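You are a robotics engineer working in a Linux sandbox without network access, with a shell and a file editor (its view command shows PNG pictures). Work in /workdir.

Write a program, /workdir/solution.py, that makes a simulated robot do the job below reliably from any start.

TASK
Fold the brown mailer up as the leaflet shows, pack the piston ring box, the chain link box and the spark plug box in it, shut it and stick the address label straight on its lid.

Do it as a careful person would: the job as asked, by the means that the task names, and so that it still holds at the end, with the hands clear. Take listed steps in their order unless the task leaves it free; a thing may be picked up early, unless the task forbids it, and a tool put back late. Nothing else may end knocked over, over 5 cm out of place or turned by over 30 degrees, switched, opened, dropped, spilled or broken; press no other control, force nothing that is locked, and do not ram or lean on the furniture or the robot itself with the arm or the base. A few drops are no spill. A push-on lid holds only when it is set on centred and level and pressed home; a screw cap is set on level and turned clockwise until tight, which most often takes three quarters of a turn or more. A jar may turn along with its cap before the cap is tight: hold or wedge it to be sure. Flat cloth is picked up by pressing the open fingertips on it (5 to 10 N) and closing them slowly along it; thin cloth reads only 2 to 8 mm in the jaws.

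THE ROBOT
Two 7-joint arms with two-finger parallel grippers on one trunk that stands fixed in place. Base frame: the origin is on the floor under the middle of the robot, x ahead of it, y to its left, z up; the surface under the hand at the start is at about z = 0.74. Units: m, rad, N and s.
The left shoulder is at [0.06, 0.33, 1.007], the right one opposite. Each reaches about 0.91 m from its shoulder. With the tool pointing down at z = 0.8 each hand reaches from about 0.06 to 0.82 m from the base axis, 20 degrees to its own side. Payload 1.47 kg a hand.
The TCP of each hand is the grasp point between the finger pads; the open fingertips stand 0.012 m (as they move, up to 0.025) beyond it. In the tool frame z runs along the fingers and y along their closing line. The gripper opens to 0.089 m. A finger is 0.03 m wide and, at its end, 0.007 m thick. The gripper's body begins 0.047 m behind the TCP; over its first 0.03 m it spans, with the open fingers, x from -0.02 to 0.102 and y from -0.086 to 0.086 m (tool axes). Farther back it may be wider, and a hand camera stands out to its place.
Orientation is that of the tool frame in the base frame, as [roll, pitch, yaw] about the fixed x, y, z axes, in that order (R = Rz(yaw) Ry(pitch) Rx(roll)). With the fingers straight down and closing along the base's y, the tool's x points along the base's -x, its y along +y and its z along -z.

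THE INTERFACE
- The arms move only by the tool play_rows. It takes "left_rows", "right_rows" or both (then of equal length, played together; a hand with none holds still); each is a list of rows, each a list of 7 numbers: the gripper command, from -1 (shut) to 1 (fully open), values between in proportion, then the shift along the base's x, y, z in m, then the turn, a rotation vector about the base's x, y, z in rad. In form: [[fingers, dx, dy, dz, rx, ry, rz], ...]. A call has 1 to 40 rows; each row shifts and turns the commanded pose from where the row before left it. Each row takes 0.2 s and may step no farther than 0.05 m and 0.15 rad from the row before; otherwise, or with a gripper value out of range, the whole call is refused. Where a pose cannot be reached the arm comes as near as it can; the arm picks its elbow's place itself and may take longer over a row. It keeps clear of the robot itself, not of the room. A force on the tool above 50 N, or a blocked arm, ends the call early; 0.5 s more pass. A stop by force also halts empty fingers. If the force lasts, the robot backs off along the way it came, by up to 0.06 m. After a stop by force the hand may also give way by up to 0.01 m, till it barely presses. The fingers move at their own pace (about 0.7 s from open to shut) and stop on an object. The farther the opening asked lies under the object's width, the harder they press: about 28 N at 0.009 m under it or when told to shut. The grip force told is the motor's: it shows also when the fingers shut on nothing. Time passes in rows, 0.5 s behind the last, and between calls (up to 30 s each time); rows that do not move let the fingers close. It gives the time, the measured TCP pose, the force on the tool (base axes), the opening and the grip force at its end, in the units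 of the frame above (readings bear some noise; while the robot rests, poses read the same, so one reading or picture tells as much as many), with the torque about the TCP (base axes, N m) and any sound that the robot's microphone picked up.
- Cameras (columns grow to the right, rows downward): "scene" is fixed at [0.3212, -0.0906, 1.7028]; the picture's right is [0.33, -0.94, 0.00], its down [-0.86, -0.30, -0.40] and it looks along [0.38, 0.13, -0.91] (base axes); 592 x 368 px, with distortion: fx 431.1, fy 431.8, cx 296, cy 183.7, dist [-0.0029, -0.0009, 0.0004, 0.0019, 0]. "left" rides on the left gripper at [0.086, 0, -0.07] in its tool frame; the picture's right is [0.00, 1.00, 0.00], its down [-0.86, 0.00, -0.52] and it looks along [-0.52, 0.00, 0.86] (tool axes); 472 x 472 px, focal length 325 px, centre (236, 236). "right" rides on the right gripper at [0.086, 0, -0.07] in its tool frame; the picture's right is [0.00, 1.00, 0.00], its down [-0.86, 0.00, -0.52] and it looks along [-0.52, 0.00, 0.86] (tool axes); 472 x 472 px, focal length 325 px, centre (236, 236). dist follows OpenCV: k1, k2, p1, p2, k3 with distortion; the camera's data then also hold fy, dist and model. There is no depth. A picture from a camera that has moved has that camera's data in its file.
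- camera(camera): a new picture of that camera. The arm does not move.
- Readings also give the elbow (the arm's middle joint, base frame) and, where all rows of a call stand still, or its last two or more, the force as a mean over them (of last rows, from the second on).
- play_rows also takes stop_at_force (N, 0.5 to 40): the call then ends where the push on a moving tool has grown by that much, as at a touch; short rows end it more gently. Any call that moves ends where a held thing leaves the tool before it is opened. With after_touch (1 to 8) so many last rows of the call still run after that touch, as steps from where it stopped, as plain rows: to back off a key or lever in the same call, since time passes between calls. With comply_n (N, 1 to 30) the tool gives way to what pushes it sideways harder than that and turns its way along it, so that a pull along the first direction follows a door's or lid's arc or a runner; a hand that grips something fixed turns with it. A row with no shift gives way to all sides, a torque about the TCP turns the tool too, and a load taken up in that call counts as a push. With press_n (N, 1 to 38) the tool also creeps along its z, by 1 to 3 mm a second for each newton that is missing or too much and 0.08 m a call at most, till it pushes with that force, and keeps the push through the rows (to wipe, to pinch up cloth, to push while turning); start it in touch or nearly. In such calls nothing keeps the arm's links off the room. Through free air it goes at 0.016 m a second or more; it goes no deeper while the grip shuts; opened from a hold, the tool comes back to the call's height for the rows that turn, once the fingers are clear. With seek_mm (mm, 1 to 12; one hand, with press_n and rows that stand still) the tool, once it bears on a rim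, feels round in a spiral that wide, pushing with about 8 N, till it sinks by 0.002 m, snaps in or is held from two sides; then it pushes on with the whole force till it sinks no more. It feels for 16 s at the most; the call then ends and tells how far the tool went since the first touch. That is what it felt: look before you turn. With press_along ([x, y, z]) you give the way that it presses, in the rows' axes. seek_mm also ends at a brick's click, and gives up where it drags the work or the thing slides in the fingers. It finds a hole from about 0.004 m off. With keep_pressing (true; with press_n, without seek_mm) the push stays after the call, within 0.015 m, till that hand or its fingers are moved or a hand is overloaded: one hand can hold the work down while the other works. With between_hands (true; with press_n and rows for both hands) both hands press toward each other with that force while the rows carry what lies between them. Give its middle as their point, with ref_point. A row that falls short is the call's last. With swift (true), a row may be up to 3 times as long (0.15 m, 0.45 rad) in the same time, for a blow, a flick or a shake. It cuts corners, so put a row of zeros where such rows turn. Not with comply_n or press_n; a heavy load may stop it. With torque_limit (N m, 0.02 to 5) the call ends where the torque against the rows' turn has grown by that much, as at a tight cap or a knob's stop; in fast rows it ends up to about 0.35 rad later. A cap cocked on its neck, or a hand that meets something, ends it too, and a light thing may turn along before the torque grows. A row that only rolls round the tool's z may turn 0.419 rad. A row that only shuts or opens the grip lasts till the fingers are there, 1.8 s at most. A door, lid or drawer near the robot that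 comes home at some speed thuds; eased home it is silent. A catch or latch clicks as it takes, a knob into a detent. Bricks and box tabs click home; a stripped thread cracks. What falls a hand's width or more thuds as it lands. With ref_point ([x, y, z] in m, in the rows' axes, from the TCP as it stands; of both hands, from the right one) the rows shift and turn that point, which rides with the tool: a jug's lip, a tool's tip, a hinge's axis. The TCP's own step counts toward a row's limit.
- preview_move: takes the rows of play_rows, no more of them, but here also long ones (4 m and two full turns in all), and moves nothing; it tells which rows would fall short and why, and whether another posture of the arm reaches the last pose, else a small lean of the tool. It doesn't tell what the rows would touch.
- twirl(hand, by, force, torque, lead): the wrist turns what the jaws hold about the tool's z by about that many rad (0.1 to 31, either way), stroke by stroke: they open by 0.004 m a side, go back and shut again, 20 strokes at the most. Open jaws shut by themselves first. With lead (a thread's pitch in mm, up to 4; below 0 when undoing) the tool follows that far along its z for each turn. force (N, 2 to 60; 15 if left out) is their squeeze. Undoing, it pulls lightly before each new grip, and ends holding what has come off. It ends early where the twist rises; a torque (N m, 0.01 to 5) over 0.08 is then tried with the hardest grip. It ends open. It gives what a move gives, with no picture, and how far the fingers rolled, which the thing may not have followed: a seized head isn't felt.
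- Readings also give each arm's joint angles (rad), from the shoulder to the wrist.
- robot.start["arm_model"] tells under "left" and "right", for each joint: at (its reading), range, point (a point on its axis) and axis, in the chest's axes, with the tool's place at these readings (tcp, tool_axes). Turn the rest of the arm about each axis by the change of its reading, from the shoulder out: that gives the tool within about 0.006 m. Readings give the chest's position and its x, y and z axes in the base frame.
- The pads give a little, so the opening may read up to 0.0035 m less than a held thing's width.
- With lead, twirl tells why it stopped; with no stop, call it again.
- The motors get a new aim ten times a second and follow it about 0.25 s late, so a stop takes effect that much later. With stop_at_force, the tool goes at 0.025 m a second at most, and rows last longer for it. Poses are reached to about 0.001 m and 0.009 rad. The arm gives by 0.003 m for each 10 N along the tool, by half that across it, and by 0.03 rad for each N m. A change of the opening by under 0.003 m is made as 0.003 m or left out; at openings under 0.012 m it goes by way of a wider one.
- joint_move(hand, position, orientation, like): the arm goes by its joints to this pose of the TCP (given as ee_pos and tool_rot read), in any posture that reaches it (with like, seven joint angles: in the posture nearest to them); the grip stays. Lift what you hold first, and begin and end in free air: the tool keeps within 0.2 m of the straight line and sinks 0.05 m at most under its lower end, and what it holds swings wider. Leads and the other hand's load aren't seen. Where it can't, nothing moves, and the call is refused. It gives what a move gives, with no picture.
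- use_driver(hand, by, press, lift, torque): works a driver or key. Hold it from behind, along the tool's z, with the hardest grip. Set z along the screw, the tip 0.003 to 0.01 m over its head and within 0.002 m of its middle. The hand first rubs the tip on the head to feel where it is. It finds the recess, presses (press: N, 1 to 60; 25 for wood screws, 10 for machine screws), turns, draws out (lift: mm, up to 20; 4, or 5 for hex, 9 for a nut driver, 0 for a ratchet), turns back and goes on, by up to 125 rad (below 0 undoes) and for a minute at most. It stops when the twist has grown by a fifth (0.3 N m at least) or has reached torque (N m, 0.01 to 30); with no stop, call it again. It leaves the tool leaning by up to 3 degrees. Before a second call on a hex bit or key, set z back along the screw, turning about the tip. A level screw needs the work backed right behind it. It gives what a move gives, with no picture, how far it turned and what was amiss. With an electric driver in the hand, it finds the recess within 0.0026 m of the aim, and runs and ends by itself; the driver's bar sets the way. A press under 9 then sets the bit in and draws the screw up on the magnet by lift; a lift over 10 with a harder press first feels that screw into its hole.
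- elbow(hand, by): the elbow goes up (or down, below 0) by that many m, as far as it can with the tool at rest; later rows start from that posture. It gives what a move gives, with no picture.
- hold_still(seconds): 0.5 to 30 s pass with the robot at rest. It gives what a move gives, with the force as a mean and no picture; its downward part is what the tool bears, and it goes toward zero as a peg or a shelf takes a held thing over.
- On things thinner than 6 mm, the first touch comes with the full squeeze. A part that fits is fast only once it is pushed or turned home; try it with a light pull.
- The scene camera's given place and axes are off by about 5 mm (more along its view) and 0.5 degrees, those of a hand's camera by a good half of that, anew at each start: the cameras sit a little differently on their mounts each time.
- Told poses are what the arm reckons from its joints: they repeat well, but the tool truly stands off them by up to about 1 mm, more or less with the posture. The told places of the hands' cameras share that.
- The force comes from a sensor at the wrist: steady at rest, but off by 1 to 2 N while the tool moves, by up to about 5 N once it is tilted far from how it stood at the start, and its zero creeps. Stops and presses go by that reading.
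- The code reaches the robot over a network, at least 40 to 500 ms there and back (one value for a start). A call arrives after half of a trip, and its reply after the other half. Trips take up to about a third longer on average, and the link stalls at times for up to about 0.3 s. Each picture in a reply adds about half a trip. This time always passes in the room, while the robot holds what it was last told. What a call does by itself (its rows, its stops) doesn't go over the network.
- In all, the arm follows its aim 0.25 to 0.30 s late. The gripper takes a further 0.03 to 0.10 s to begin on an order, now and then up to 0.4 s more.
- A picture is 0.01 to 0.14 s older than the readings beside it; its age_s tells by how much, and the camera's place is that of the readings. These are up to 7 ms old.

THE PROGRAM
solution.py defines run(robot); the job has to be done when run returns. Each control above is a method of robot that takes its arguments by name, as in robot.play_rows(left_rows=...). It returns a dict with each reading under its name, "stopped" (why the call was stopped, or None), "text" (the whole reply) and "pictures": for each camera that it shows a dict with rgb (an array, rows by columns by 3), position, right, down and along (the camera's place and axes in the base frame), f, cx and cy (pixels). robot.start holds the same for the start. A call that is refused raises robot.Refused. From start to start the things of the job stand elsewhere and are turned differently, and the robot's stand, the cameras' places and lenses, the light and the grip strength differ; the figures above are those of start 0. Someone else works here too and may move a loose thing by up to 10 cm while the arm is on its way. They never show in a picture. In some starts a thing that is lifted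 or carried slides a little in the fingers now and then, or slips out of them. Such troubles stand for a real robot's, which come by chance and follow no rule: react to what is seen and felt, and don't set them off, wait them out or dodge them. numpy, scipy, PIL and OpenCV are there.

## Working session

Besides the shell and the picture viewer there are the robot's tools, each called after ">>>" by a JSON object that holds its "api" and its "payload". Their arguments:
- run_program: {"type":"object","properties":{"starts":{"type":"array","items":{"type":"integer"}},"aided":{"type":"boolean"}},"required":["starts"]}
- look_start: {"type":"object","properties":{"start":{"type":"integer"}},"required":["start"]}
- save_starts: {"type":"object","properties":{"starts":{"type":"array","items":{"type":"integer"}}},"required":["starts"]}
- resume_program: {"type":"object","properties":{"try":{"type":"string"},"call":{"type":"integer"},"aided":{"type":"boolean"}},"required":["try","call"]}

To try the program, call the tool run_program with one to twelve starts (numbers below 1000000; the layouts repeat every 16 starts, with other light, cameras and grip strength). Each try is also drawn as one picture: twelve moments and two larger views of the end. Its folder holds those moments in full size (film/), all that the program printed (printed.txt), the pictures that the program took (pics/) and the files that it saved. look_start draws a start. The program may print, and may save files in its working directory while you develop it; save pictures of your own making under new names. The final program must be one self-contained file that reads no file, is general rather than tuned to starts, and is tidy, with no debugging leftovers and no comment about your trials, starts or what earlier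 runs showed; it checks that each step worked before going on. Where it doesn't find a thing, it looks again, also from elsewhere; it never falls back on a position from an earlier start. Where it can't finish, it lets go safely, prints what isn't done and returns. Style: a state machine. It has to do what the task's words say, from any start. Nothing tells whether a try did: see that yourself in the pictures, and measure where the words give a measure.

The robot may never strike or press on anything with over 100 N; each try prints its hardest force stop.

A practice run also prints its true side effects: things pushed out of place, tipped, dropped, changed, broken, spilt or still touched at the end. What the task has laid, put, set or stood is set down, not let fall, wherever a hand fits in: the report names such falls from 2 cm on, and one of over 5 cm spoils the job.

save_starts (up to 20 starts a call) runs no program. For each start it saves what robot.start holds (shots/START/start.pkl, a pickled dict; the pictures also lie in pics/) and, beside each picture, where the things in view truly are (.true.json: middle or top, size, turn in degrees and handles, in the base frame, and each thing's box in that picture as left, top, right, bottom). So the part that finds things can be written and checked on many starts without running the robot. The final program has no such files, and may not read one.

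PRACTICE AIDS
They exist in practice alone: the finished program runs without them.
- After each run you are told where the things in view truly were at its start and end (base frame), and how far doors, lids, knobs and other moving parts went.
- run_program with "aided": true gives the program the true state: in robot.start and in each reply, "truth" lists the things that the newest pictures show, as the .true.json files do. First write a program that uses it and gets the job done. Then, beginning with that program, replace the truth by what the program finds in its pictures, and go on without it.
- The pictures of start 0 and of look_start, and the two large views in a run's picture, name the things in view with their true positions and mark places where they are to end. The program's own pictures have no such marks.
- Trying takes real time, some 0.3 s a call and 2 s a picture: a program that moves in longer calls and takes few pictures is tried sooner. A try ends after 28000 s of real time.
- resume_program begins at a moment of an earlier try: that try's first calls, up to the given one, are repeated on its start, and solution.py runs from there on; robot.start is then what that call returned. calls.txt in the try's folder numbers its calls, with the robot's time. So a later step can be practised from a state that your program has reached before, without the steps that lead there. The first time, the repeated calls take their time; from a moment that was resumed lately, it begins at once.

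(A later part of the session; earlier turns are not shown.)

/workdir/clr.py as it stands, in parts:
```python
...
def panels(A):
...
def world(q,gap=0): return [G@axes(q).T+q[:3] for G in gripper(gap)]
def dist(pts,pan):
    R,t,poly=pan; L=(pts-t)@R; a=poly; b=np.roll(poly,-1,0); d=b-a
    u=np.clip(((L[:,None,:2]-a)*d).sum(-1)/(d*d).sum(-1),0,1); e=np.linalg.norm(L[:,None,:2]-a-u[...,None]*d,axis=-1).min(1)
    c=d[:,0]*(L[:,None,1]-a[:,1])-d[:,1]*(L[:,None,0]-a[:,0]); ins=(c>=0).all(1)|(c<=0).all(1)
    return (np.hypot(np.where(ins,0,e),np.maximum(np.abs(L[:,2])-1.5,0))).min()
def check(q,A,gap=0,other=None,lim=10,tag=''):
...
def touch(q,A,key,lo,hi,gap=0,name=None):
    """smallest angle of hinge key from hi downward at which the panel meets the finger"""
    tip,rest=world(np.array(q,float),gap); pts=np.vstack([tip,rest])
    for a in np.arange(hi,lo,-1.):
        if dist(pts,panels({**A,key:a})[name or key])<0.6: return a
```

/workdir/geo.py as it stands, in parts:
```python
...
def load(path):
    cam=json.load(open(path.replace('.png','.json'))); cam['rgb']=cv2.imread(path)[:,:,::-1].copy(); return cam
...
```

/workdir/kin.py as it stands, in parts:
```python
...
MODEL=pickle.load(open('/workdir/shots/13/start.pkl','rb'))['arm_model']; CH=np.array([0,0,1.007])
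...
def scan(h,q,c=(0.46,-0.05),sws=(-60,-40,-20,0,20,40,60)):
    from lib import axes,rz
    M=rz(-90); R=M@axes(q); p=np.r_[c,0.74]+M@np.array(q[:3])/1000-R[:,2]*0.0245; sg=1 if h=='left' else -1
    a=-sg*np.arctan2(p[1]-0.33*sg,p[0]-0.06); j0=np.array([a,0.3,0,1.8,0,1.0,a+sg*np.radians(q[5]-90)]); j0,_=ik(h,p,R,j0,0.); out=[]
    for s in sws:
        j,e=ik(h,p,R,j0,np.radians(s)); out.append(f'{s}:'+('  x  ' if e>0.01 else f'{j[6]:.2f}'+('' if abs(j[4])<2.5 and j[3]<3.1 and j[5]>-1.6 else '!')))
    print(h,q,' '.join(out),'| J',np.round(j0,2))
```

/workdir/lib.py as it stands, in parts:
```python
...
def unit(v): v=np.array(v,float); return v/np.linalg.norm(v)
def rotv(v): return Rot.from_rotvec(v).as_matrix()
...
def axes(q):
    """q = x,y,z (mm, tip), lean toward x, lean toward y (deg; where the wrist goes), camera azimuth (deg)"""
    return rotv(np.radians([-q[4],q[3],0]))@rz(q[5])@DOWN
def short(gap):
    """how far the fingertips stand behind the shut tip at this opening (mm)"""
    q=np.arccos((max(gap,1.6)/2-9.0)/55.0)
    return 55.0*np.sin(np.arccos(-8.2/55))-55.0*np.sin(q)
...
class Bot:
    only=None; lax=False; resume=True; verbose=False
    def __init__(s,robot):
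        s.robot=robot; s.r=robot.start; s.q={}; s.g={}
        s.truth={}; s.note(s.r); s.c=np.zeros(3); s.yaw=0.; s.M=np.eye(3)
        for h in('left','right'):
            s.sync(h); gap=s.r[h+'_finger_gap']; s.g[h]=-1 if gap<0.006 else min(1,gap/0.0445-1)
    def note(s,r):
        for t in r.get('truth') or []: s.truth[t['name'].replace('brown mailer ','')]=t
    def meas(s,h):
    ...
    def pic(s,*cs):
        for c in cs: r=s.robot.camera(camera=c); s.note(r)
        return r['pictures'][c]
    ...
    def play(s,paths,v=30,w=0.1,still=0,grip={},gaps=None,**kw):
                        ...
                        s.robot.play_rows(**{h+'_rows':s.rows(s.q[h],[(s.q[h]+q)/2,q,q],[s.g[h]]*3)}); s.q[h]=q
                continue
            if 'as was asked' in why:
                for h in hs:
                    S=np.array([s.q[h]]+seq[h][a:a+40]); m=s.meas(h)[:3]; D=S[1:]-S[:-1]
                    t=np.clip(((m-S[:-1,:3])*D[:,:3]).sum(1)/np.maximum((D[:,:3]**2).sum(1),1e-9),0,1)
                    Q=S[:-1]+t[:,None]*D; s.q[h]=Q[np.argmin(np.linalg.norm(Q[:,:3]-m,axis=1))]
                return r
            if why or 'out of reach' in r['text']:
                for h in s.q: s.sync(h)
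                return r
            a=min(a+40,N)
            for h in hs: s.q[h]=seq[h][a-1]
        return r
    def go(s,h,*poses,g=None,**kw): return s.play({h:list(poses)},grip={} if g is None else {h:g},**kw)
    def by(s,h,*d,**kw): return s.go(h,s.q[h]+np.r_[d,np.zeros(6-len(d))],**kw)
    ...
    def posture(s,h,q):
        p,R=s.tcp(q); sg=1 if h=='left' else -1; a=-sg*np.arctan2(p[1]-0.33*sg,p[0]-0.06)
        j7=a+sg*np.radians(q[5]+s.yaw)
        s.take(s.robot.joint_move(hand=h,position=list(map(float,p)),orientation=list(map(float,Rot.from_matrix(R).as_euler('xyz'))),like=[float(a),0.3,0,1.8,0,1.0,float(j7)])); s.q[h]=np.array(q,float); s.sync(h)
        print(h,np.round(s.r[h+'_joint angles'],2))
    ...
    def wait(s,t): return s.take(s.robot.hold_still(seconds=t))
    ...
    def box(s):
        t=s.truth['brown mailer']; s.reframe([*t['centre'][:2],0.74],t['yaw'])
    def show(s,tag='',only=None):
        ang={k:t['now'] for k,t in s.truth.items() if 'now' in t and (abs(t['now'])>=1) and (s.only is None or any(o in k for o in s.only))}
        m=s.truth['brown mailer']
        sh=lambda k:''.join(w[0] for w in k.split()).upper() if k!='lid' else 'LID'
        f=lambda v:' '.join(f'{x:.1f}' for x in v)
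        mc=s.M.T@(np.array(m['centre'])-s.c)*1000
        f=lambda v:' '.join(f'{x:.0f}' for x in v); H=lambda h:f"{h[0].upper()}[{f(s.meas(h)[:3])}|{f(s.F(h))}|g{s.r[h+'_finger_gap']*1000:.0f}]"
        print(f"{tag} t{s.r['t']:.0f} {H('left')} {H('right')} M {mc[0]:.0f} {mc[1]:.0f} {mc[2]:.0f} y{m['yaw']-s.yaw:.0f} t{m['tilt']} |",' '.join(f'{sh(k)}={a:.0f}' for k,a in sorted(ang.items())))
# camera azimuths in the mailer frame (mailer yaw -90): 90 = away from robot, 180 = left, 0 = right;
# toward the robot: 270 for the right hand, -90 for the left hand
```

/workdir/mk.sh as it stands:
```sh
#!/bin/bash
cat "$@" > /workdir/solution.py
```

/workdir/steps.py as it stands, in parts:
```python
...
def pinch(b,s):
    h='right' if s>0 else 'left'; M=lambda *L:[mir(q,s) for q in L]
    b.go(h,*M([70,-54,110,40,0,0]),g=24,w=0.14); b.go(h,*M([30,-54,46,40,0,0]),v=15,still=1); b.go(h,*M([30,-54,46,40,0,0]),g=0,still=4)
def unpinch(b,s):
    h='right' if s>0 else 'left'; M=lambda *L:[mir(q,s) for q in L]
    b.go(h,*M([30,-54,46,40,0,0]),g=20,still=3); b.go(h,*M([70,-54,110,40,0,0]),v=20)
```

```bash
cd /workdir
cat >> lib.py <<'E'
def S(a): return np.sin(np.radians(a))
def C(a): return np.cos(np.radians(a))
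def aim(tip,u,c,ref):
    """pose with the wrist toward u and the camera toward c"""
    u=unit(u); n=np.hypot(u[0],u[1]); lean=np.degrees(np.arctan2(n,u[2]))*u[:2]/max(n,1e-9)
    x=rotv(np.radians([-lean[1],lean[0],0])).T@np.array(c,float); az=np.degrees(np.arctan2(x[1],x[0]))
    return np.r_[tip,lean,ref+(az-ref+180)%360-180]
def lidaxes(L): return np.array([[1,0,0],[0,-S(L),C(L)],[0,-C(L),-S(L)]]).T
def onlid(L,x,r,n): return np.array([0,54,64.7])+lidaxes(L)@[x,r,n]
def tuckgrip(L,phi,x,a,tilt):
    A=lidaxes(L+phi); T=onlid(L,x,104.4,0)
    return aim(T+A@[a*np.tan(np.radians(tilt))*0,a,0],A@[S(tilt),C(tilt),0],A@[C(tilt),-S(tilt),0],0)
def wingpush(L,th,ly,w=38,off=0,r=56):
    A=lidaxes(L); nrm=A@[S(th),0,-C(th)]; p=onlid(L,79.5+w*C(th),r,w*S(th))+nrm*(1.5+off)
    R=axes([0,0,0,35,ly,0]); k=lambda v:np.clip(v@nrm/0.2,-1,1)
    return np.r_[p+15*R[:,0]*k(R[:,0])+4.8*R[:,1]*k(R[:,1]),35,ly,0]
E
cat > tmp/w.py <<'E'
import sys; sys.path.insert(0,'/workdir')
from clr import *; from lib import *
import kin
L=-31; base=dict(fw=90,bw=90,fe=90,be=90,ow=90,wt=84,iw=96,lid=L)
def mir(q,s): q=np.array(q,float); return q if s>0 else np.array([-q[0],q[1],q[2],-q[3],q[4],180-q[5]])
hold=mir(tuckgrip(L,0,10,22,15),-1); check(hold,base,gap=3,tag='hold')
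for th,ly,off in((0,25,18),(0,25,0),(30,22,0),(60,12,0),(90,0,0),(120,0,0),(140,0,0),(152,0,0)):
    q=wingpush(L,th,ly,off=off); A={**base,'rwg':th}
    check(q,A,other=(hold,3),tag=f'{th} touch {touch(q,base,"rwg",-20,179,name="rwg") if 0 else [a for a in range(-10,180) if dist(np.vstack(world(q)),panels({**base,"rwg":a})["rwg"])<0.3][-1:]}')
A={**base,'wg':89}; pin=np.array([-30,-54,46,-40,0,180.])
for LL,phi in((-31,0),(-35,30),(-40,60),(-43,90),(-43,105),(-43,120)):
    q=tuckgrip(LL,phi,15,22,15); check(q,{**A,'lid':LL,'tuck':phi},gap=3,other=(pin,3),tag=phi)
    for c in((0.44,-0.05),(0.5,-0.05)): kin.scan('right',np.round(q).tolist(),c,(-40,0,40))
kin.scan('left',np.round(hold).tolist(),(0.5,-0.05),(-40,0,40))
E
python3 tmp/w.py; python3 - <<'E'
import json,glob
for i in range(16):
    T=json.load(open(f'/workdir/shots/{i}/pics/000_scene.true.json'))['things']
    d={t['name']:t for t in T}
    f=lambda n:('%.2f,%.2f'%tuple(d[n]['centre'][:2])+(' %4d'%d[n]['yaw'] if 'yaw' in d[n] else '')) if n in d else '-'
    print(i,'M',f('brown mailer'),'|R',f('piston ring box'),'|C',f('chain link box'),'|P',f('spark plug box'),'|L',f('address label'),'|',' '.join('%s(%.2f,%.2f)'%(t['name'].split()[-1][:4],*t['centre'][:2]) for t in T if not any(k in t['name'] for k in('mailer',' box','label')) and t['centre'][1]<0.55))
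E
```

```text
hold [-10, 119, 173, -16, 30, 184] tip-tuck 0; BODY-tuck 4
0 touch [-10] [128, 102, 93, 35, 25, 0] tip-rwg 9; BODY-rwg 9
0 touch [11] [128, 87, 103, 35, 25, 0] tip-rwg 0; BODY-rwg 10
30 touch [35] [125, 70, 112, 35, 22, 0] tip-rwg 0
60 touch [60] [112, 59, 120, 35, 12, 0] tip-rwg 0
90 touch [90] [93, 50, 124, 35, 0, 0] tip-rwg 0
120 touch [120] [74, 49, 121, 35, 0, 0] tip-rwg 0
140 touch [140] [64, 56, 117, 35, 0, 0] tip-rwg 0
152 touch [153] [54, 62, 117, 35, 0, 0] tip-lid 9; tip-rwg 0
0 [15, 119, 173, 16, 30, -4] tip-tuck 0; BODY-tuck 4
right [15.0, 119.0, 173.0, 16.0, 30.0, -4.0] -40:2.22 0:1.91 40:1.68 | J [0.29 0.77 0.   1.06 0.41 1.75 1.91]
right [15.0, 119.0, 173.0, 16.0, 30.0, -4.0] -40:  x   0:  x   40:  x   | J [0.17 1.17 0.43 0.4  0.08 1.95 2.08]
30 [15, 116, 172, 15, 5, -1] tip-tuck 0; BODY-tuck 4
right [15.0, 116.0, 172.0, 15.0, 5.0, -1.0] -40:2.31 0:1.82 40:1.45 | J [0.38 0.32 0.   1.75 0.31 1.08 1.82]
right [15.0, 116.0, 172.0, 15.0, 5.0, -1.0] -40:2.23 0:1.81 40:1.50 | J [0.34 0.51 0.   1.45 0.3  1.18 1.81]
60 [15, 114, 165, 15, -20, 3] tip-tuck 0; BODY-tuck 4
right [15.0, 114.0, 165.0, 15.0, -20.0, 3.0] -40:2.67 0:1.85 40:1.22 | J [0.48 0.08 0.   2.24 0.18 0.4  1.85]
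right [15.0, 114.0, 165.0, 15.0, -20.0, 3.0] -40:2.54 0:1.78 40:1.22 | J [0.43 0.24 0.   2.02 0.2  0.46 1.78]
90 [15, 109, 156, 17, -46, 7] tip-tuck 0; BODY-tuck 4
right [15.0, 109.0, 156.0, 17.0, -46.0, 7.0] -40:0.60 0:1.43 40:3.23 | J [ 0.7   0.14  0.    2.53  0.65 -0.43  1.43]
right [15.0, 109.0, 156.0, 17.0, -46.0, 7.0] -40:0.45 0:1.47 40:3.31 | J [ 0.58  0.26  0.    2.36  0.51 -0.36  1.47]
105 [15, 106, 151, 18, -60, 9] tip-tuck 0; BODY-tuck 4
right [15.0, 106.0, 151.0, 18.0, -60.0, 9.0] -40:0.91 0:1.59 40:2.53 | J [ 0.72  0.33 -0.    2.6   0.49 -0.9   1.59]
right [15.0, 106.0, 151.0, 18.0, -60.0, 9.0] -40:0.83 0:1.58 40:2.57 | J [ 0.61  0.42 -0.    2.43  0.39 -0.82  1.58]
120 [15, 104, 146, 21, -75, 12] tip-tuck 0; BODY-tuck 4
right [15.0, 104.0, 146.0, 21.0, -75.0, 12.0] -40:1.04 0:1.64 40:2.27 | J [ 0.72  0.63 -0.    2.53  0.45 -1.38  1.64]
right [15.0, 104.0, 146.0, 21.0, -75.0, 12.0] -40:0.97 0:1.60 40:2.27 | J [ 0.61  0.68 -0.    2.37  0.35 -1.27  1.6 ]
left [-10.0, 119.0, 173.0, -16.0, 30.0, 184.0] -40:  x   0:  x   40:  x   | J [ 0.28  1.19  0.56  0.4  -0.    1.79  2.23]
0 M 0.57,0.09 -115 |R 0.81,0.25 -128 |C 0.56,0.33  168 |P 0.79,0.34    3 |L 0.71,-0.27 -100 | barr(0.54,0.48) head(0.67,0.48)
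1 M 0.45,-0.14  -81 |R 0.71,0.05  110 |C 0.57,0.14  -66 |P 0.62,0.24 -107 |L 0.59,-0.35  -84 | 
2 M 0.34,-0.14  -88 |R 0.63,-0.00  128 |C 0.60,0.13   57 |P 0.35,0.25   26 |L 0.59,-0.34  -90 | barr(0.34,0.38)
3 M 0.56,-0.01   15 |R 0.67,0.32   99 |C 0.49,0.36  101 |P 0.59,0.39  179 |L 0.64,-0.20 -124 | barr(0.44,0.53)
4 M 0.49,0.03 -105 |R 0.45,0.28   59 |C 0.56,0.30  -15 |P 0.66,0.27  -49 |L 0.56,-0.32  -98 | 
5 M 0.45,-0.03 -110 |R 0.74,0.18  -54 |C 0.60,0.23 -109 |P 0.45,0.22 -153 |L 0.58,-0.33 -113 | 
6 M 0.58,-0.06  -56 |R 0.78,0.23   53 |C 0.65,0.25  176 |P 0.55,0.24  -31 |L 0.75,-0.37  -63 | 
7 M 0.56,0.05  -79 |R 0.75,0.39  114 |C 0.71,0.30 -113 |P 0.54,0.35  -12 |L 0.69,-0.23  -80 | 
8 M 0.61,0.05 -125 |R 0.55,0.38  129 |C 0.69,0.37   46 |P 0.50,0.23  -19 |L 0.71,-0.23 -103 | barr(0.49,0.53)
9 M 0.48,0.11  -78 |R 0.49,0.40  124 |C 0.60,0.33  -26 |P 0.37,0.27  104 |L 0.66,-0.21 -121 | barr(0.44,0.53) head(0.57,0.53)
10 M 0.56,-0.09 -113 |R 0.61,0.22  -38 |C 0.70,0.30  -83 |P 0.77,0.10  -34 |L 0.53,-0.38  -95 | barr(0.49,0.43)
11 M 0.57,-0.01 -108 |R 0.44,0.13    5 |C 0.50,0.27   74 |P 0.74,0.28   40 |L 0.64,-0.33 -122 | barr(0.49,0.43)
12 M 0.58,0.00  -29 |R 0.64,0.33 -124 |C 0.77,0.31  135 |P 0.47,0.27 -101 |L 0.70,-0.34  -56 | barr(0.49,0.48) head(0.62,0.48)
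13 M 0.46,-0.05  -94 |R 0.45,0.26  -10 |C 0.73,0.18   61 |P 0.58,0.23  -64 |L 0.64,-0.28 -114 | barr(0.44,0.43)
14 M 0.53,0.06  -91 |R 0.74,0.26 -129 |C 0.66,0.28 -154 |P 0.63,0.37  124 |L 0.58,-0.23 -118 | barr(0.44,0.53)
15 M 0.56,0.03 -107 |R 0.67,0.36   52 |C 0.77,0.26 -103 |P 0.77,0.36   93 |L 0.69,-0.32  -97 | 
```

```bash
cd /workdir && cat >> steps.py <<'E'
def holdlid(b,s,back):
    h='right' if s>0 else 'left'; M=lambda *L:[mir(q,s) for q in L]; y=110 if back else 54
    b.go(h,*M([130,20,250,15,0,0],[12,y,240,15,0,0]),g=89,w=0.14); b.go(h,*M([12,y,172 if back else 180,15,0,0]),v=20)
    if back: b.go(h,*M([12,75,176,15,0,0],[12,54,184,15,0,0]),gaps=[70,30],v=10)
    b.go(h,*M([12,54,188,15,0,0]),g=0,still=5); b.show('lid')
def freelid(b,s):
    h='right' if s>0 else 'left'; M=lambda *L:[mir(q,s) for q in L]
    b.go(h,*M([12,54,188,15,0,0]),g=60,still=4); b.go(h,*M([30,54,250,15,0,0],[190,40,230,25,0,0]),v=25)
def wing(b,s):
    h='right' if s>0 else 'left'; M=lambda *L:[mir(q,s) for q in L]; W=lambda th,ly,off=0:wingpush(0,th,ly,off=off)
    b.go(h,*M([190,20,150,35,-5,0],[180,85,130,35,-5,0],W(0,-5,22)),g=0,w=0.14)
    for a in((0,-5),(30,-8),(60,-18),(90,-28),(120,-30),(140,-30),(150,-30)):
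        b.go(h,*M(W(*a)),v=7); a[0]%60==30 and b.show(a[0])
    b.wait(8); b.go(h,*M(W(120,-30),W(90,-30),W(70,-30,10),[190,0,140,35,-15,0]),v=10); b.show('wing')
E
cat > e.py <<'E'
def run(robot):
    b=Bot(robot); b.only=('lid','tuck'); b.pic('scene'); b.box()
    b.go('left',[-150,-20,200,0,0,-90]); b.go('left',[-150,20,250,-15,0,180],w=0.14)
    pinch(b,1); holdlid(b,-1,True); unpinch(b,1); b.pic('scene'); wing(b,1); b.pic('scene'); freelid(b,-1); b.pic('scene'); b.show('free')
    holdlid(b,1,False); wing(b,-1); pinch(b,-1); b.pic('scene'); b.show('end')
E
./mk.sh lib.py steps.py e.py
```

```text
(no output)
```

>>> {"api": "resume_program", "payload": {"try": "060_start13", "call": 298, "aided": true}}

```text
start 13: the program ran to its end; ended at 751 s after 44 calls; force stops 0; side effects: parcel front is still touched; parcel flap is still touched; picture: runs/062_start13/film.png
truly, at the start (base frame, m): brown mailer middle [0.459, -0.053, 0.741], turned -94.0 degrees; piston ring box middle [0.447, 0.264, 0.748], turned -10.0 degrees; brown mailer inside top [0.463, -0.053, 0.743], turned -94.0 degrees; chain link box middle [0.726, 0.177, 0.748], turned 61.0 degrees; spark plug box middle [0.581, 0.235, 0.75], turned -64.0 degrees; address label middle [0.638, -0.281, 0.815], turned -114.0 degrees; brown mailer right outer wall middle [0.45, -0.175, 0.741], turned to -0.0 degrees (shut 90.0, open 0.0); brown mailer right wall top middle [0.447, -0.21, 0.741], turned to 0.0 degrees (shut 90.0, open 0.0); brown mailer right front ear middle [0.367, -0.158, 0.741], turned to -0.0 degrees (shut 90.0, open 0.0); brown mailer right inner wall middle [0.445, -0.244, 0.741], turned to 0.0 degrees (shut 90.0, open 0.0); brown mailer right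 back ear middle [0.535, -0.17, 0.741], turned to 0.0 degrees (shut 90.0, open 0.0); brown mailer front wall middle [0.374, -0.047, 0.741], turned to 0.0 degrees (shut 90.0, open 0.0); brown mailer left inner wall middle [0.473, 0.138, 0.741], turned to 0.0 degrees (shut 90.0, open 0.0); new cylinder barrel middle [0.44, 0.428, 0.778], turned -90.0 degrees; brown mailer back wall middle [0.544, -0.059, 0.741], turned to -0.0 degrees (shut 90.0, open 0.0); brown mailer left wall top middle [0.47, 0.104, 0.741], turned to 0.0 degrees (shut 90.0, open 0.0)
truly, at the end (base frame, m): brown mailer middle [0.437, -0.051, 0.742], turned -89.0 degrees; piston ring box middle [0.456, -0.027, 0.752], turned -89.0 degrees; brown mailer inside top [0.441, -0.051, 0.743], turned -89.0 degrees; chain link box middle [0.458, -0.088, 0.752], turned 1.0 degrees; spark plug box middle [0.409, -0.052, 0.753], turned -89.0 degrees; address label middle [0.638, -0.281, 0.815], turned -114.0 degrees; brown mailer tuck flap middle [0.491, -0.05, 0.938], turned to 1.1 degrees (shut 90.0, open 0.0); brown mailer front wall middle [0.383, -0.052, 0.773], turned to 90.5 degrees (shut 90.0, open 0.0); brown mailer left front ear middle [0.405, 0.036, 0.772], turned to 89.5 degrees (shut 90.0, open 0.0); brown mailer left wall top middle [0.435, 0.037, 0.806], turned to 80.4 degrees (shut 90.0, open 0.0); brown mailer left inner wall middle [0.435, 0.033, 0.775], turned to 98.9 degrees (shut 90.0, open 0.0); brown mailer left outer wall middle [0.435, 0.04, 0.774], turned to 89.6 degrees (shut 90.0, open 0.0); brown mailer lid middle [0.49, -0.05, 0.858], turned to -2.8 degrees (shut 90.0, open 0.0); brown mailer left back ear middle [0.465, 0.037, 0.772], turned to 89.5 degrees (shut 90.0,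 open 0.0); brown mailer left lid wing middle [0.466, 0.028, 0.859], turned to 92.0 degrees (shut 90.0, open 0.0); brown mailer right lid wing middle [0.468, -0.129, 0.859], turned to 91.3 degrees (shut 90.0, open 0.0)
truly, parts that move: brown mailer right outer wall turns from 90 (shut) to 0 (open) degrees: -0 at the start, -0 to 89.6 on the way, 89.6 at the end; brown mailer right wall top turns from 90 (shut) to 0 (open) degrees: 0 at the start, 0 to 84.1 on the way, 83.8 at the end; brown mailer right front ear turns from 90 (shut) to 0 (open) degrees: -0 at the start, -0 to 89.5 on the way, 89.5 at the end; brown mailer right inner wall turns from 90 (shut) to 0 (open) degrees: 0 at the start, 0 to 95.4 on the way, 95.4 at the end; brown mailer right back ear turns from 90 (shut) to 0 (open) degrees: 0 at the start, 0 to 0 on the way, 0 at the end; brown mailer front wall turns from 90 (shut) to 0 (open) degrees: 0 at the start, 0 to 90.9 on the way, 90.5 at the end; brown mailer left inner wall turns from 90 (shut) to 0 (open) degrees: 0 at the start, 0 to 98.9 on the way, 98.9 at the end; brown mailer back wall turns from 90 (shut) to 0 (open) degrees: -0 at the start, -0 to 91.1 on the way, 91.1 at the end
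lid t678 L[-11 54 188|0 -0 -0|g3] R[30 -54 46|0 -1 1|g3] M 0 0 3 y0 t2 | LID=-4 TF=1
30 t688 L[-11 53 188|-0 -2 -1|g3] R[126 42 113|0 1 2|g0] M -2 -9 3 y-1 t2 | LID=-9 RLW=23 TF=6
90 t691 L[-12 53 188|-2 -1 -0|g3] R[94 22 114|2 1 2|g0] M -3 -10 4 y-1 t2 | LID=-9 RLW=85 TF=6
150 t694 L[-11 54 189|-1 0 -0|g3] R[59 31 110|2 -2 0|g0] M -1 -5 3 y0 t2 | LID=-7 RLW=154 TF=4
wing t707 L[-11 54 188|-0 -0 -1|g3] R[190 0 140|-0 -0 1|g0] M -1 -4 3 y0 t2 | LID=-7 RLW=91 TF=4
free t713 L[-189 39 230|-0 -0 -1|g60] R[190 -0 140|-0 -1 1|g0] M -1 -4 1 y0 t0 | LID=-16 RLW=91 TF=2
lid t719 L[-189 39 231|-0 -0 -1|g60] R[12 54 188|0 -0 1|g3] M -1 -4 2 y0 t0 | LID=-4 RLW=91 TF=3
30 t725 L[-125 42 113|-0 2 -0|g0] R[12 53 188|0 -2 1|g3] M -0 -12 2 y1 t1 | LLW=24 LID=-8 RLW=91 TF=6
90 t728 L[-94 21 115|-2 0 -2|g0] R[13 54 188|2 -1 1|g3] M 2 -11 2 y1 t1 | LLW=89 LID=-8 RLW=91 TF=6
150 t732 L[-59 31 110|-1 -2 -2|g0] R[12 54 188|1 0 1|g3] M -0 -7 2 y0 t1 | LLW=155 LID=-6 RLW=91 TF=5
wing t744 L[-189 -1 141|0 -1 -1|g0] R[12 54 188|0 -0 1|g3] M -1 -6 2 y0 t1 | LLW=92 LID=-6 RLW=91 TF=4
end t751 L[-30 -54 46|-0 -1 -1|g3] R[12 54 188|0 1 1|g3] M -1 0 2 y0 t0 | LLW=92 LID=-3 RLW=91 TF=1
```

```bash
cd /workdir && tail -1 runs/062_start13/calls.txt && cat >> steps.py <<'E'
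def tuck1(b):
    G=lambda L,phi,a=19:tuckgrip(L,phi,12,a,15)
    for L,phi in((-12,12),(-25,35),(-35,60),(-42,85),(-43,105),(-43,118)): b.go('right',G(L,phi),v=10,w=0.12,still=1); b.show(phi)
    b.wait(6); b.go('right',G(-40,95),G(-35,75),w=0.12); b.go('right',G(-35,75),g=40,still=4); b.go('right',G(-35,75,75),v=20); b.pic('scene'); b.show('rel')
E
cat > e.py <<'E'
def run(robot):
    b=Bot(robot); b.only=('lid','tuck'); b.pic('scene'); b.box(); tuck1(b); b.wait(3); b.show('rest')
E
./mk.sh lib.py steps.py e.py
```

```text
342 751.1 s camera
```

>>> {"api": "resume_program", "payload": {"try": "062_start13", "call": 342, "aided": true}}

```text
start 13: the program ran to its end; ended at 778 s after 13 calls; force stops 0; side effects: parcel front is still touched; picture: runs/063_start13/film.png
truly, at the start (base frame, m): brown mailer middle [0.459, -0.053, 0.741], turned -94.0 degrees; piston ring box middle [0.447, 0.264, 0.748], turned -10.0 degrees; brown mailer inside top [0.463, -0.053, 0.743], turned -94.0 degrees; chain link box middle [0.726, 0.177, 0.748], turned 61.0 degrees; spark plug box middle [0.581, 0.235, 0.75], turned -64.0 degrees; address label middle [0.638, -0.281, 0.815], turned -114.0 degrees; brown mailer right outer wall middle [0.45, -0.175, 0.741], turned to -0.0 degrees (shut 90.0, open 0.0); brown mailer right wall top middle [0.447, -0.21, 0.741], turned to 0.0 degrees (shut 90.0, open 0.0); brown mailer right front ear middle [0.367, -0.158, 0.741], turned to -0.0 degrees (shut 90.0, open 0.0); brown mailer right inner wall middle [0.445, -0.244, 0.741], turned to 0.0 degrees (shut 90.0, open 0.0); brown mailer right back ear middle [0.535, -0.17, 0.741], turned to 0.0 degrees (shut 90.0, open 0.0); brown mailer front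 wall middle [0.374, -0.047, 0.741], turned to 0.0 degrees (shut 90.0, open 0.0); brown mailer left inner wall middle [0.473, 0.138, 0.741], turned to 0.0 degrees (shut 90.0, open 0.0); new cylinder barrel middle [0.44, 0.428, 0.778], turned -90.0 degrees; brown mailer back wall middle [0.544, -0.059, 0.741], turned to -0.0 degrees (shut 90.0, open 0.0); brown mailer left wall top middle [0.47, 0.104, 0.741], turned to 0.0 degrees (shut 90.0, open 0.0)
truly, at the end (base frame, m): brown mailer middle [0.437, -0.051, 0.742], turned -89.0 degrees; piston ring box middle [0.456, -0.028, 0.751], turned -89.0 degrees; brown mailer inside top [0.441, -0.051, 0.743], turned -89.0 degrees; chain link box middle [0.458, -0.088, 0.751], turned 1.0 degrees; spark plug box middle [0.409, -0.053, 0.753], turned -89.0 degrees; address label middle [0.638, -0.281, 0.815], turned -114.0 degrees; brown mailer tuck flap middle [0.51, -0.05, 0.922], turned to 65.9 degrees (shut 90.0, open 0.0); brown mailer front wall middle [0.383, -0.052, 0.773], turned to 89.9 degrees (shut 90.0, open 0.0); brown mailer left front ear middle [0.405, 0.036, 0.772], turned to 89.5 degrees (shut 90.0, open 0.0); brown mailer left wall top middle [0.435, 0.036, 0.805], turned to 80.0 degrees (shut 90.0, open 0.0); brown mailer left inner wall middle [0.435, 0.032, 0.775], turned to 99.2 degrees (shut 90.0, open 0.0); brown mailer left outer wall middle [0.435, 0.04, 0.773], turned to 89.6 degrees (shut 90.0, open 0.0); brown mailer left back ear middle [0.465, 0.037, 0.772], turned to 89.5 degrees (shut 90.0, open 0.0); brown mailer lid middle [0.51, -0.05, 0.853], turned to -21.9 degrees (shut 90.0, open 0.0); brown mailer right lid wing middle [0.49, -0.13, 0.862], turned to 91.3 degrees (shut 90.0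, open 0.0); brown mailer back wall middle [0.491, -0.051, 0.773], turned to 90.1 degrees (shut 90.0, open 0.0)
truly, parts that move: brown mailer right outer wall turns from 90 (shut) to 0 (open) degrees: -0 at the start, -0 to 89.6 on the way, 89.6 at the end; brown mailer right wall top turns from 90 (shut) to 0 (open) degrees: 0 at the start, 0 to 84.1 on the way, 83.8 at the end; brown mailer right front ear turns from 90 (shut) to 0 (open) degrees: -0 at the start, -0 to 89.5 on the way, 89.5 at the end; brown mailer right inner wall turns from 90 (shut) to 0 (open) degrees: 0 at the start, 0 to 95.4 on the way, 95.4 at the end; brown mailer right back ear turns from 90 (shut) to 0 (open) degrees: 0 at the start, 0 to 0 on the way, 0 at the end; brown mailer front wall turns from 90 (shut) to 0 (open) degrees: 0 at the start, 0 to 90.9 on the way, 89.9 at the end; brown mailer left inner wall turns from 90 (shut) to 0 (open) degrees: 0 at the start, 0 to 99.2 on the way, 99.2 at the end; brown mailer back wall turns from 90 (shut) to 0 (open) degrees: -0 at the start, -0 to 91.1 on the way, 90.1 at the end
12 t753 L[-28 -53 46|-1 1 -1|g3] R[12 75 186|1 -2 1|g3] M 0 1 2 y0 t0 | LLW=92 LID=-11 RLW=91 TF=10
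35 t755 L[-29 -54 46|-1 1 -1|g3] R[12 94 179|2 -2 3|g3] M 0 1 2 y0 t0 | LLW=92 LID=-22 RLW=91 TF=32
60 t756 L[-29 -54 46|-2 1 -0|g3] R[12 106 169|3 -1 4|g3] M 0 1 2 y0 t0 | LLW=92 LID=-31 RLW=91 TF=58
85 t758 L[-28 -54 47|-1 -0 -0|g3] R[13 112 158|3 -0 5|g3] M 0 0 2 y0 t0 | LLW=92 LID=-37 RLW=91 TF=83
105 t760 L[-29 -54 47|-2 0 -1|g3] R[12 109 152|2 -0 5|g3] M 0 0 2 y0 t0 | LLW=92 LID=-40 RLW=91 TF=104
118 t761 L[-29 -54 47|-2 0 -1|g3] R[12 107 149|2 -0 5|g3] M 0 0 2 y0 t0 | LLW=92 LID=-40 RLW=91 TF=112
rel t774 L[-28 -54 47|-0 -1 -1|g3] R[11 67 206|1 -0 2|g40] M 0 0 2 y0 t0 | LLW=92 LID=-22 RLW=91 TF=66
rest t778 L[-28 -54 46|-0 -0 -1|g3] R[11 66 205|1 -0 1|g40] M 0 0 2 y0 t0 | LLW=92 LID=-22 RLW=91 TF=66
```

```bash
cd /workdir && tail -1 runs/063_start13/calls.txt && cat >> steps.py <<'E'
def tuck2(b):
    F=lambda y,z,g:[12,y+g/2,z-short(g),15,0,0]
    arc=lambda p,a=38:F(93-a*S(p)+1.5*C(p)+(4.8 if p<85 else 0),161.5+a*C(p)+1.5*S(p),89)
    b.go('right',F(72,235,89),g=89,w=0.12); b.go('right',arc(44,42),arc(60,40),arc(75),arc(90),v=8); b.show(90)
    b.go('right',arc(110),arc(130),v=8); b.show(130)
    b.go('right',F(64,135,36),F(55,130,20),F(48,126,7),gaps=[36,20,7],v=5); b.go('right',F(50,126,3),g=0,still=4); b.show('flat')
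def carry(b):
    G=lambda L,r=61,n=1:tuckgrip(L,0,12,r-104.4,15)+np.r_[lidaxes(L)[:,2]*n,0,0,0]
    b.go('right',*[G(L) for L in(0,10,20,30,40,50)],v=10); b.show('50'); b.wait(8); b.show('held')
    b.go('right',G(40),G(35,75,15),G(35,125,15),gaps=[0,60,70],v=10); b.go('right',[12,-10,190,15,-10,0]); b.pic('scene'); b.show('rel')
def shut(b):
    P=lambda L,r:[*onlid(L,5,r,-1.5-5*C(L)),0,0,0]
    b.go('right',[5,40,190,0,0,0],g=0); b.go('right',P(20,85),v=20)
    for L in(40,55,65,72,80,86,90,93): b.go('right',P(L,85-L/20),v=5,still=1); b.show(L)
    b.wait(5); b.by('right',0,0,30,v=4); b.show('up'); b.by('right',0,0,70); b.wait(3); b.pic('scene'); b.show('end')
E
cat > e.py <<'E'
def run(robot):
    b=Bot(robot); b.only=('lid','tuck'); b.box(); tuck2(b); unpinch(b,-1); b.go('left',[-200,-54,160,-20,0,180]); b.pic('scene'); carry(b); shut(b)
E
./mk.sh lib.py steps.py e.py
```

```text
355 777.8 s hold_still
```

>>> {"api": "resume_program", "payload": {"try": "063_start13", "call": 355, "aided": true}}

```text
start 13: the program ran to its end; ended at 836 s after 29 calls; force stops 0; side effects: parcel on the floor; picture: runs/064_start13/film.png
truly, at the start (base frame, m): brown mailer middle [0.459, -0.053, 0.741], turned -94.0 degrees; piston ring box middle [0.447, 0.264, 0.748], turned -10.0 degrees; brown mailer inside top [0.463, -0.053, 0.743], turned -94.0 degrees; chain link box middle [0.726, 0.177, 0.748], turned 61.0 degrees; spark plug box middle [0.581, 0.235, 0.75], turned -64.0 degrees; address label middle [0.638, -0.281, 0.815], turned -114.0 degrees; brown mailer right outer wall middle [0.45, -0.175, 0.741], turned to -0.0 degrees (shut 90.0, open 0.0); brown mailer right wall top middle [0.447, -0.21, 0.741], turned to 0.0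 degrees (shut 90.0, open 0.0); brown mailer right front ear middle [0.367, -0.158, 0.741], turned to -0.0 degrees (shut 90.0, open 0.0); brown mailer right inner wall middle [0.445, -0.244, 0.741], turned to 0.0 degrees (shut 90.0, open 0.0); brown mailer right back ear middle [0.535, -0.17, 0.741], turned to 0.0 degrees (shut 90.0, open 0.0); brown mailer front wall middle [0.374, -0.047, 0.741], turned to 0.0 degrees (shut 90.0, open 0.0); brown mailer left inner wall middle [0.473, 0.138, 0.741], turned to 0.0 degrees (shut 90.0, open 0.0); new cylinder barrel middle [0.44, 0.428, 0.778], turned -90.0 degrees; brown mailer back wall middle [0.544, -0.059, 0.741], turned to -0.0 degrees (shut 90.0, open 0.0); brown mailer left wall top middle [0.47, 0.104, 0.741], turned to 0.0 degrees (shut 90.0, open 0.0)
truly, at the end (base frame, m): brown mailer middle [0.302, -0.092, 0.001], turned -96.0 degrees; piston ring box middle [0.305, -0.087, 0.022], turned -43.0 degrees; brown mailer inside top [0.306, -0.093, 0.003], turned -96.0 degrees; spark plug box middle [0.263, -0.113, 0.013], turned -94.0 degrees; address label middle [0.638, -0.281, 0.815], turned -114.0 degrees; new cylinder barrel middle [0.44, 0.428, 0.778], turned -90.0 degrees; new cylinder head middle [0.567, 0.428, 0.766], turned -90.0 degrees; label feeder middle [0.682, -0.301, 0.777], turned -114.0 degrees; finned cam cover middle [0.685, 0.433, 0.752], turned -90.0 degrees
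truly, parts that move: brown mailer right outer wall turns from 90 (shut) to 0 (open) degrees: -0 at the start, -0 to -0 on the way, -0 at the end; brown mailer right wall top turns from 90 (shut) to 0 (open) degrees: 0 at the start, 0 to 83.5 on the way, 83.5 at the end; brown mailer right front ear turns from 90 (shut) to 0 (open) degrees: -0 at the start, -0 to -0 on the way, -0 at the end; brown mailer right inner wall turns from 90 (shut) to 0 (open) degrees: 0 at the start, 0 to 95.8 on the way, 95.8 at the end; brown mailer right back ear turns from 90 (shut) to 0 (open) degrees: 0 at the start, 0 to 0 on the way, 0 at the end; brown mailer front wall turns from 90 (shut) to 0 (open) degrees: 0 at the start, 0 to 90.5 on the way, 90.2 at the end; brown mailer left inner wall turns from 90 (shut) to 0 (open) degrees: 0 at the start, 0 to 99.3 on the way, 99.3 at the end; brown mailer back wall turns from 90 (shut) to 0 (open) degrees: -0 at the start, -0 to 91.1 on the way, 90.5 at the end
90 t780 L[-28 -54 46|-1 -0 -1|g3] R[10 79 207|0 -0 1|g89] M 0 0 2 y0 t0 | LLW=92 LID=-22 RLW=91 TF=66
130 t781 L[-28 -54 46|0 -1 -1|g3] R[10 80 205|1 -0 1|g89] M 1 -0 2 y0 t0 | LLW=92 LID=-22 RLW=91 TF=66
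flat t784 L[-28 -55 46|-2 -1 0|g3] R[9 76 195|2 1 4|g3] M 1 -1 2 y0 t0 | LLW=92 LID=-24 RLW=91 TF=51
50 t790 L[-200 -54 160|-0 -0 -1|g20] R[8 75 194|1 2 6|g3] M -0 -3 1 y-1 t0 | LLW=92 LID=-25 RLW=91 TF=52
held t799 L[-200 -54 160|0 -0 -1|g20] R[8 75 194|1 2 6|g3] M -0 -4 1 y-1 t0 | LLW=92 LID=-25 RLW=91 TF=52
   !! heard: thud, thud, thud
rel t806 L[-200 -54 160|-0 -0 -1|g20] R[11 -11 187|-0 -1 1|g71] M 39 -136 -739 y-7 t0 | LLW=92 LID=-25 RLW=91 TF=52
40 t812 L[-200 -54 160|-0 -0 -1|g20] R[5 3 129|0 -0 0|g0] M 39 -136 -739 y-7 t0 | LLW=92 LID=-25 RLW=91 TF=52
55 t814 L[-200 -54 160|-0 -0 -1|g20] R[5 -13 113|0 0 1|g0] M 39 -136 -739 y-7 t0 | LLW=92 LID=-25 RLW=91 TF=52
65 t816 L[-200 -54 160|-0 -0 -1|g20] R[5 -21 99|0 -0 0|g0] M 39 -136 -739 y-7 t0 | LLW=92 LID=-25 RLW=91 TF=52
72 t817 L[-200 -54 160|-0 -0 -1|g20] R[5 -24 90|0 0 1|g0] M 39 -136 -739 y-7 t0 | LLW=92 LID=-25 RLW=91 TF=52
80 t819 L[-200 -54 160|-0 -0 -0|g20] R[5 -27 78|0 -0 0|g0] M 39 -136 -739 y-7 t0 | LLW=92 LID=-25 RLW=91 TF=52
86 t820 L[-200 -54 160|-0 -0 -1|g20] R[5 -28 69|0 -0 0|g0] M 39 -136 -739 y-7 t0 | LLW=92 LID=-25 RLW=91 TF=52
90 t822 L[-200 -54 160|-0 -0 -1|g20] R[6 -28 63|0 -0 1|g0] M 39 -136 -739 y-7 t0 | LLW=92 LID=-25 RLW=91 TF=52
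93 t823 L[-200 -54 160|-0 -0 -1|g20] R[5 -28 58|0 -0 0|g0] M 39 -136 -739 y-7 t0 | LLW=92 LID=-25 RLW=91 TF=52
up t831 L[-200 -54 160|-0 -0 -1|g20] R[5 -28 88|0 -0 0|g0] M 39 -136 -739 y-7 t0 | LLW=92 LID=-25 RLW=91 TF=52
end t836 L[-200 -54 160|-0 -0 -1|g20] R[5 -28 158|0 -0 0|g0] M 39 -136 -739 y-7 t0 | LLW=92 LID=-25 RLW=91 TF=52
```

```bash
cd /workdir && python3 - <<'E'
s=open('/workdir/lib.py').read()
s=s.replace("""            if why or 'out of reach' in r['text']:
""","""            if why or 'out of reach' in r['text']:
                if not why: print('   SHORT',[l[:300] for l in r['text'].split('\\n') if 'out of reach' in l],[np.round(r[h+'_joint angles'],2) for h in hs]); assert s.lax
""")
open('/workdir/lib.py','w').write(s)
E
cat > e.py <<'E'
def run(robot):
    b=Bot(robot); b.only=('lid','tuck'); b.box(); print(b.q, b.r['right_joint angles']); tuck2(b)
E
./mk.sh lib.py steps.py e.py; python3 -c "
import kin,numpy as np;print(np.round(kin.MODEL['right']['range'],2).tolist())"
```

```text
[[-3.05, 3.05], [-2.02, 2.06], [-3.05, 3.05], [-0.05, 3.16], [-3.05, 3.05], [-1.66, 3.11], [-3.05, 3.05]]
```

>>> {"api": "resume_program", "payload": {"try": "063_start13", "call": 355, "aided": true}}

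```text
start 13: the program crashed; ended at 779 s after 1 calls; force stops 0; side effects: parcel front is still touched; picture: runs/065_start13/film.png
truly, at the start (base frame, m): brown mailer middle [0.459, -0.053, 0.741], turned -94.0 degrees; piston ring box middle [0.447, 0.264, 0.748], turned -10.0 degrees; brown mailer inside top [0.463, -0.053, 0.743], turned -94.0 degrees; chain link box middle [0.726, 0.177, 0.748], turned 61.0 degrees; spark plug box middle [0.581, 0.235, 0.75], turned -64.0 degrees; address label middle [0.638, -0.281, 0.815], turned -114.0 degrees; brown mailer right outer wall middle [0.45, -0.175, 0.741], turned to -0.0 degrees (shut 90.0, open 0.0); brown mailer right wall top middle [0.447, -0.21, 0.741], turned to 0.0 degrees (shut 90.0, open 0.0); brown mailer right front ear middle [0.367, -0.158, 0.741], turned to -0.0 degrees (shut 90.0, open 0.0); brown mailer right inner wall middle [0.445, -0.244, 0.741], turned to 0.0 degrees (shut 90.0, open 0.0); brown mailer right back ear middle [0.535, -0.17, 0.741], turned to 0.0 degrees (shut 90.0, open 0.0); brown mailer front wall middle [0.374, -0.047, 0.741], turned to 0.0 degrees (shut 90.0, open 0.0); brown mailer left inner wall middle [0.473, 0.138, 0.741], turned to 0.0 degrees (shut 90.0, open 0.0); new cylinder barrel middle [0.44, 0.428, 0.778], turned -90.0 degrees; brown mailer back wall middle [0.544, -0.059, 0.741], turned to -0.0 degrees (shut 90.0, open 0.0); brown mailer left wall top middle [0.47, 0.104, 0.741], turned to 0.0 degrees (shut 90.0, open 0.0)
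truly, at the end (base frame, m): brown mailer middle [0.437, -0.052, 0.742], turned -89.0 degrees; piston ring box middle [0.456, -0.028, 0.751], turned -89.0 degrees; chain link box middle [0.458, -0.088, 0.751], turned 0.0 degrees; spark plug box middle [0.409, -0.053, 0.753], turned -89.0 degrees; address label middle [0.638, -0.281, 0.815], turned -114.0 degrees; brown mailer tuck flap middle [0.509, -0.051, 0.922], turned to 65.9 degrees (shut 90.0, open 0.0); brown mailer front wall middle [0.383, -0.052, 0.773], turned to 90.0 degrees (shut 90.0, open 0.0); brown mailer left wall top middle [0.435, 0.036, 0.805], turned to 80.0 degrees (shut 90.0, open 0.0); brown mailer left inner wall middle [0.435, 0.032, 0.775], turned to 99.2 degrees (shut 90.0, open 0.0); brown mailer left outer wall middle [0.435, 0.039, 0.773], turned to 89.6 degrees (shut 90.0, open 0.0); brown mailer left back ear middle [0.465, 0.037, 0.772], turned to 89.5 degrees (shut 90.0, open 0.0); brown mailer lid middle [0.51, -0.05, 0.853], turned to -21.7 degrees (shut 90.0, open 0.0); brown mailer back wall middle [0.491, -0.051, 0.773], turned to 90.1 degrees (shut 90.0, open 0.0); brown mailer right lid wing middle [0.489, -0.13, 0.862], turned to 91.3 degrees (shut 90.0, open 0.0); brown mailer left lid wing middle [0.487, 0.028, 0.862], turned to 92.0 degrees (shut 90.0, open 0.0); brown mailer right wall top middle [0.438, -0.139, 0.805], turned to 83.5 degrees (shut 90.0, open 0.0)
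truly, parts that move: brown mailer right outer wall turns from 90 (shut) to 0 (open) degrees: -0 at the start, -0 to -0 on the way, -0 at the end; brown mailer right wall top turns from 90 (shut) to 0 (open) degrees: 0 at the start, 0 to 83.5 on the way, 83.5 at the end; brown mailer right front ear turns from 90 (shut) to 0 (open) degrees: -0 at the start, -0 to -0 on the way, -0 at the end; brown mailer right inner wall turns from 90 (shut) to 0 (open) degrees: 0 at the start, 0 to 0 on the way, 0 at the end; brown mailer right back ear turns from 90 (shut) to 0 (open) degrees: 0 at the start, 0 to 0 on the way, 0 at the end; brown mailer front wall turns from 90 (shut) to 0 (open) degrees: 0 at the start, 0 to 90 on the way, 90 at the end; brown mailer left inner wall turns from 90 (shut) to 0 (open) degrees: 0 at the start, 0 to 99.2 on the way, 99.2 at the end; brown mailer back wall turns from 90 (shut) to 0 (open) degrees: -0 at the start, -0 to 90.1 on the way, 90.1 at the end
{'left': array([-28.2621, -54.1531,  46.2827, -39.8206,   0.0304, 179.8469]), 'right': array([ 11.1967,  66.1803, 205.1172,  15.9566, -40.427 ,   5.4336])} [-2.15, -0.009, 2.943, 2.182, 2.265, -0.354, -0.148]
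   SHORT ['right hand out of reach, approached as far as the arm can: row 2 (row 2: joint 3, 5 at its end (1 is at the shoulder); short by 0.004 m and 0.035 rad)'] [array([-2.42, -0.14,  2.98,  1.87,  3.07, -0.53, -1.04])]
Traceback (most recent call last):
  File "solution.py", line 302, in run
    b=Bot(robot); b.only=('lid','tuck'); b.box(); print(b.q, b.r['right_joint angles']); tuck2(b)
                                                                                         ~~~~~^^^
  File "solution.py", line 289, in tuck2
    b.go('right',F(72,235,89),g=89,w=0.12); b.go('right',arc(44,42),arc(60,40),arc(75),arc(90),v=8); b.show(90)
    ~~~~^^^^^^^^^^^^^^^^^^^^^^^^^^^^^^^^^^
  File "solution.py", line 104, in go
    def go(s,h,*poses,g=None,**kw): return s.play({h:list(poses)},grip={} if g is None else {h:g},**kw)
                                           ~~~~~~^^^^^^^^^^^^^^^^^^^^^^^^^^^^^^^^^^^^^^^^^^^^^^^^^^^^^^
  File "solution.py", line 98, in play
    if not why: print('   SHORT',[l[:300] for l in r['text'].split('\n') if 'out of reach' in l],[np.round(r[h+'_joint angles'],2) for h in hs]); assert s.lax
                                                                                                                                                         ^^^^^
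AssertionError
```

```bash
cd /workdir
python3 - <<'E'
s=open('/workdir/lib.py').read()
s=s.replace("""for k,a in sorted(ang.items())))
""","""for k,a in sorted(ang.items())),*[h[0]+str(np.round(s.r[h+'_joint angles'],1)).replace('  ',' ') for h in s.joints])
""").replace("only=None; lax","joints=(); only=None; lax")
open('/workdir/lib.py','w').write(s)
s=open('/workdir/steps.py').read()
a=s.index('def holdlid'); b=s.index('def wing(')
s=s[:a]+'''def holdlid(b,s,back):
    h='right' if s>0 else 'left'; M=lambda *L:[mir(q,s) for q in L]; y=110 if back else 58; x=28 if s>0 else 15
    b.go(h,*M([130,20,250,0,0,0],[x,y,240,0,0,0]),g=89,w=0.14); b.go(h,*M([x,y,172 if back else 180,0,0,0]),v=20)
    if back: b.go(h,*M([x,75,176,0,0,0],[x,54,184,0,0,0]),gaps=[70,30],v=10)
    b.go(h,*M([x,54,188,0,0,0]),g=0,still=5); b.show('lid')
def freelid(b,s):
    h='right' if s>0 else 'left'; M=lambda *L:[mir(q,s) for q in L]; x=28 if s>0 else 15
    b.go(h,*M([x,60,188,0,0,0]),g=60,still=4); b.go(h,*M([x,60,250,0,0,0],[190,40,230,15,0,0]),v=25)
'''+s[b:]
s=s.replace("tuckgrip(L,phi,12,a,15)","tuckgrip(L,phi,28,a,0)").replace("[12,y+g/2,z-short(g),15,0,0]","[28,y+g/2,z-short(g),0,0,0]").replace("tuckgrip(L,0,12,r-104.4,15)","tuckgrip(L,0,28,r-104.4,0)").replace("[12,-10,190,15,-10,0]","[28,-10,190,0,-10,0]")
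s=s.replace("(-42,85),(-43,105),(-43,118)","(-39,85),(-41,105),(-41,118)").replace("a[0]%60==30 and b.show(a[0])","a[0]==150 and b.show(a[0])").replace("w=0.12,still=1); b.show(phi)","w=0.12); phi in(60,118) and b.show(phi)")
open('/workdir/steps.py','w').write(s)
E
cat > e.py <<'E'
def run(robot):
    b=Bot(robot); b.only=('lid','tuck'); b.joints=('left','right'); b.pic('scene'); b.box(); b.show('0')
    b.go('left',[-250,-20,220,0,0,-90]); b.posture('left',[-250,20,250,0,0,180]); b.posture('right',[260,-20,220,0,0,0])
    pinch(b,1); holdlid(b,-1,True); unpinch(b,1); b.pic('scene'); wing(b,1); b.pic('scene'); freelid(b,-1); b.pic('scene')
    holdlid(b,1,False); wing(b,-1); pinch(b,-1); b.pic('scene'); b.joints=('right',)
    tuck1(b); tuck2(b)
E
./mk.sh lib.py steps.py e.py
```

```text
(no output)
```

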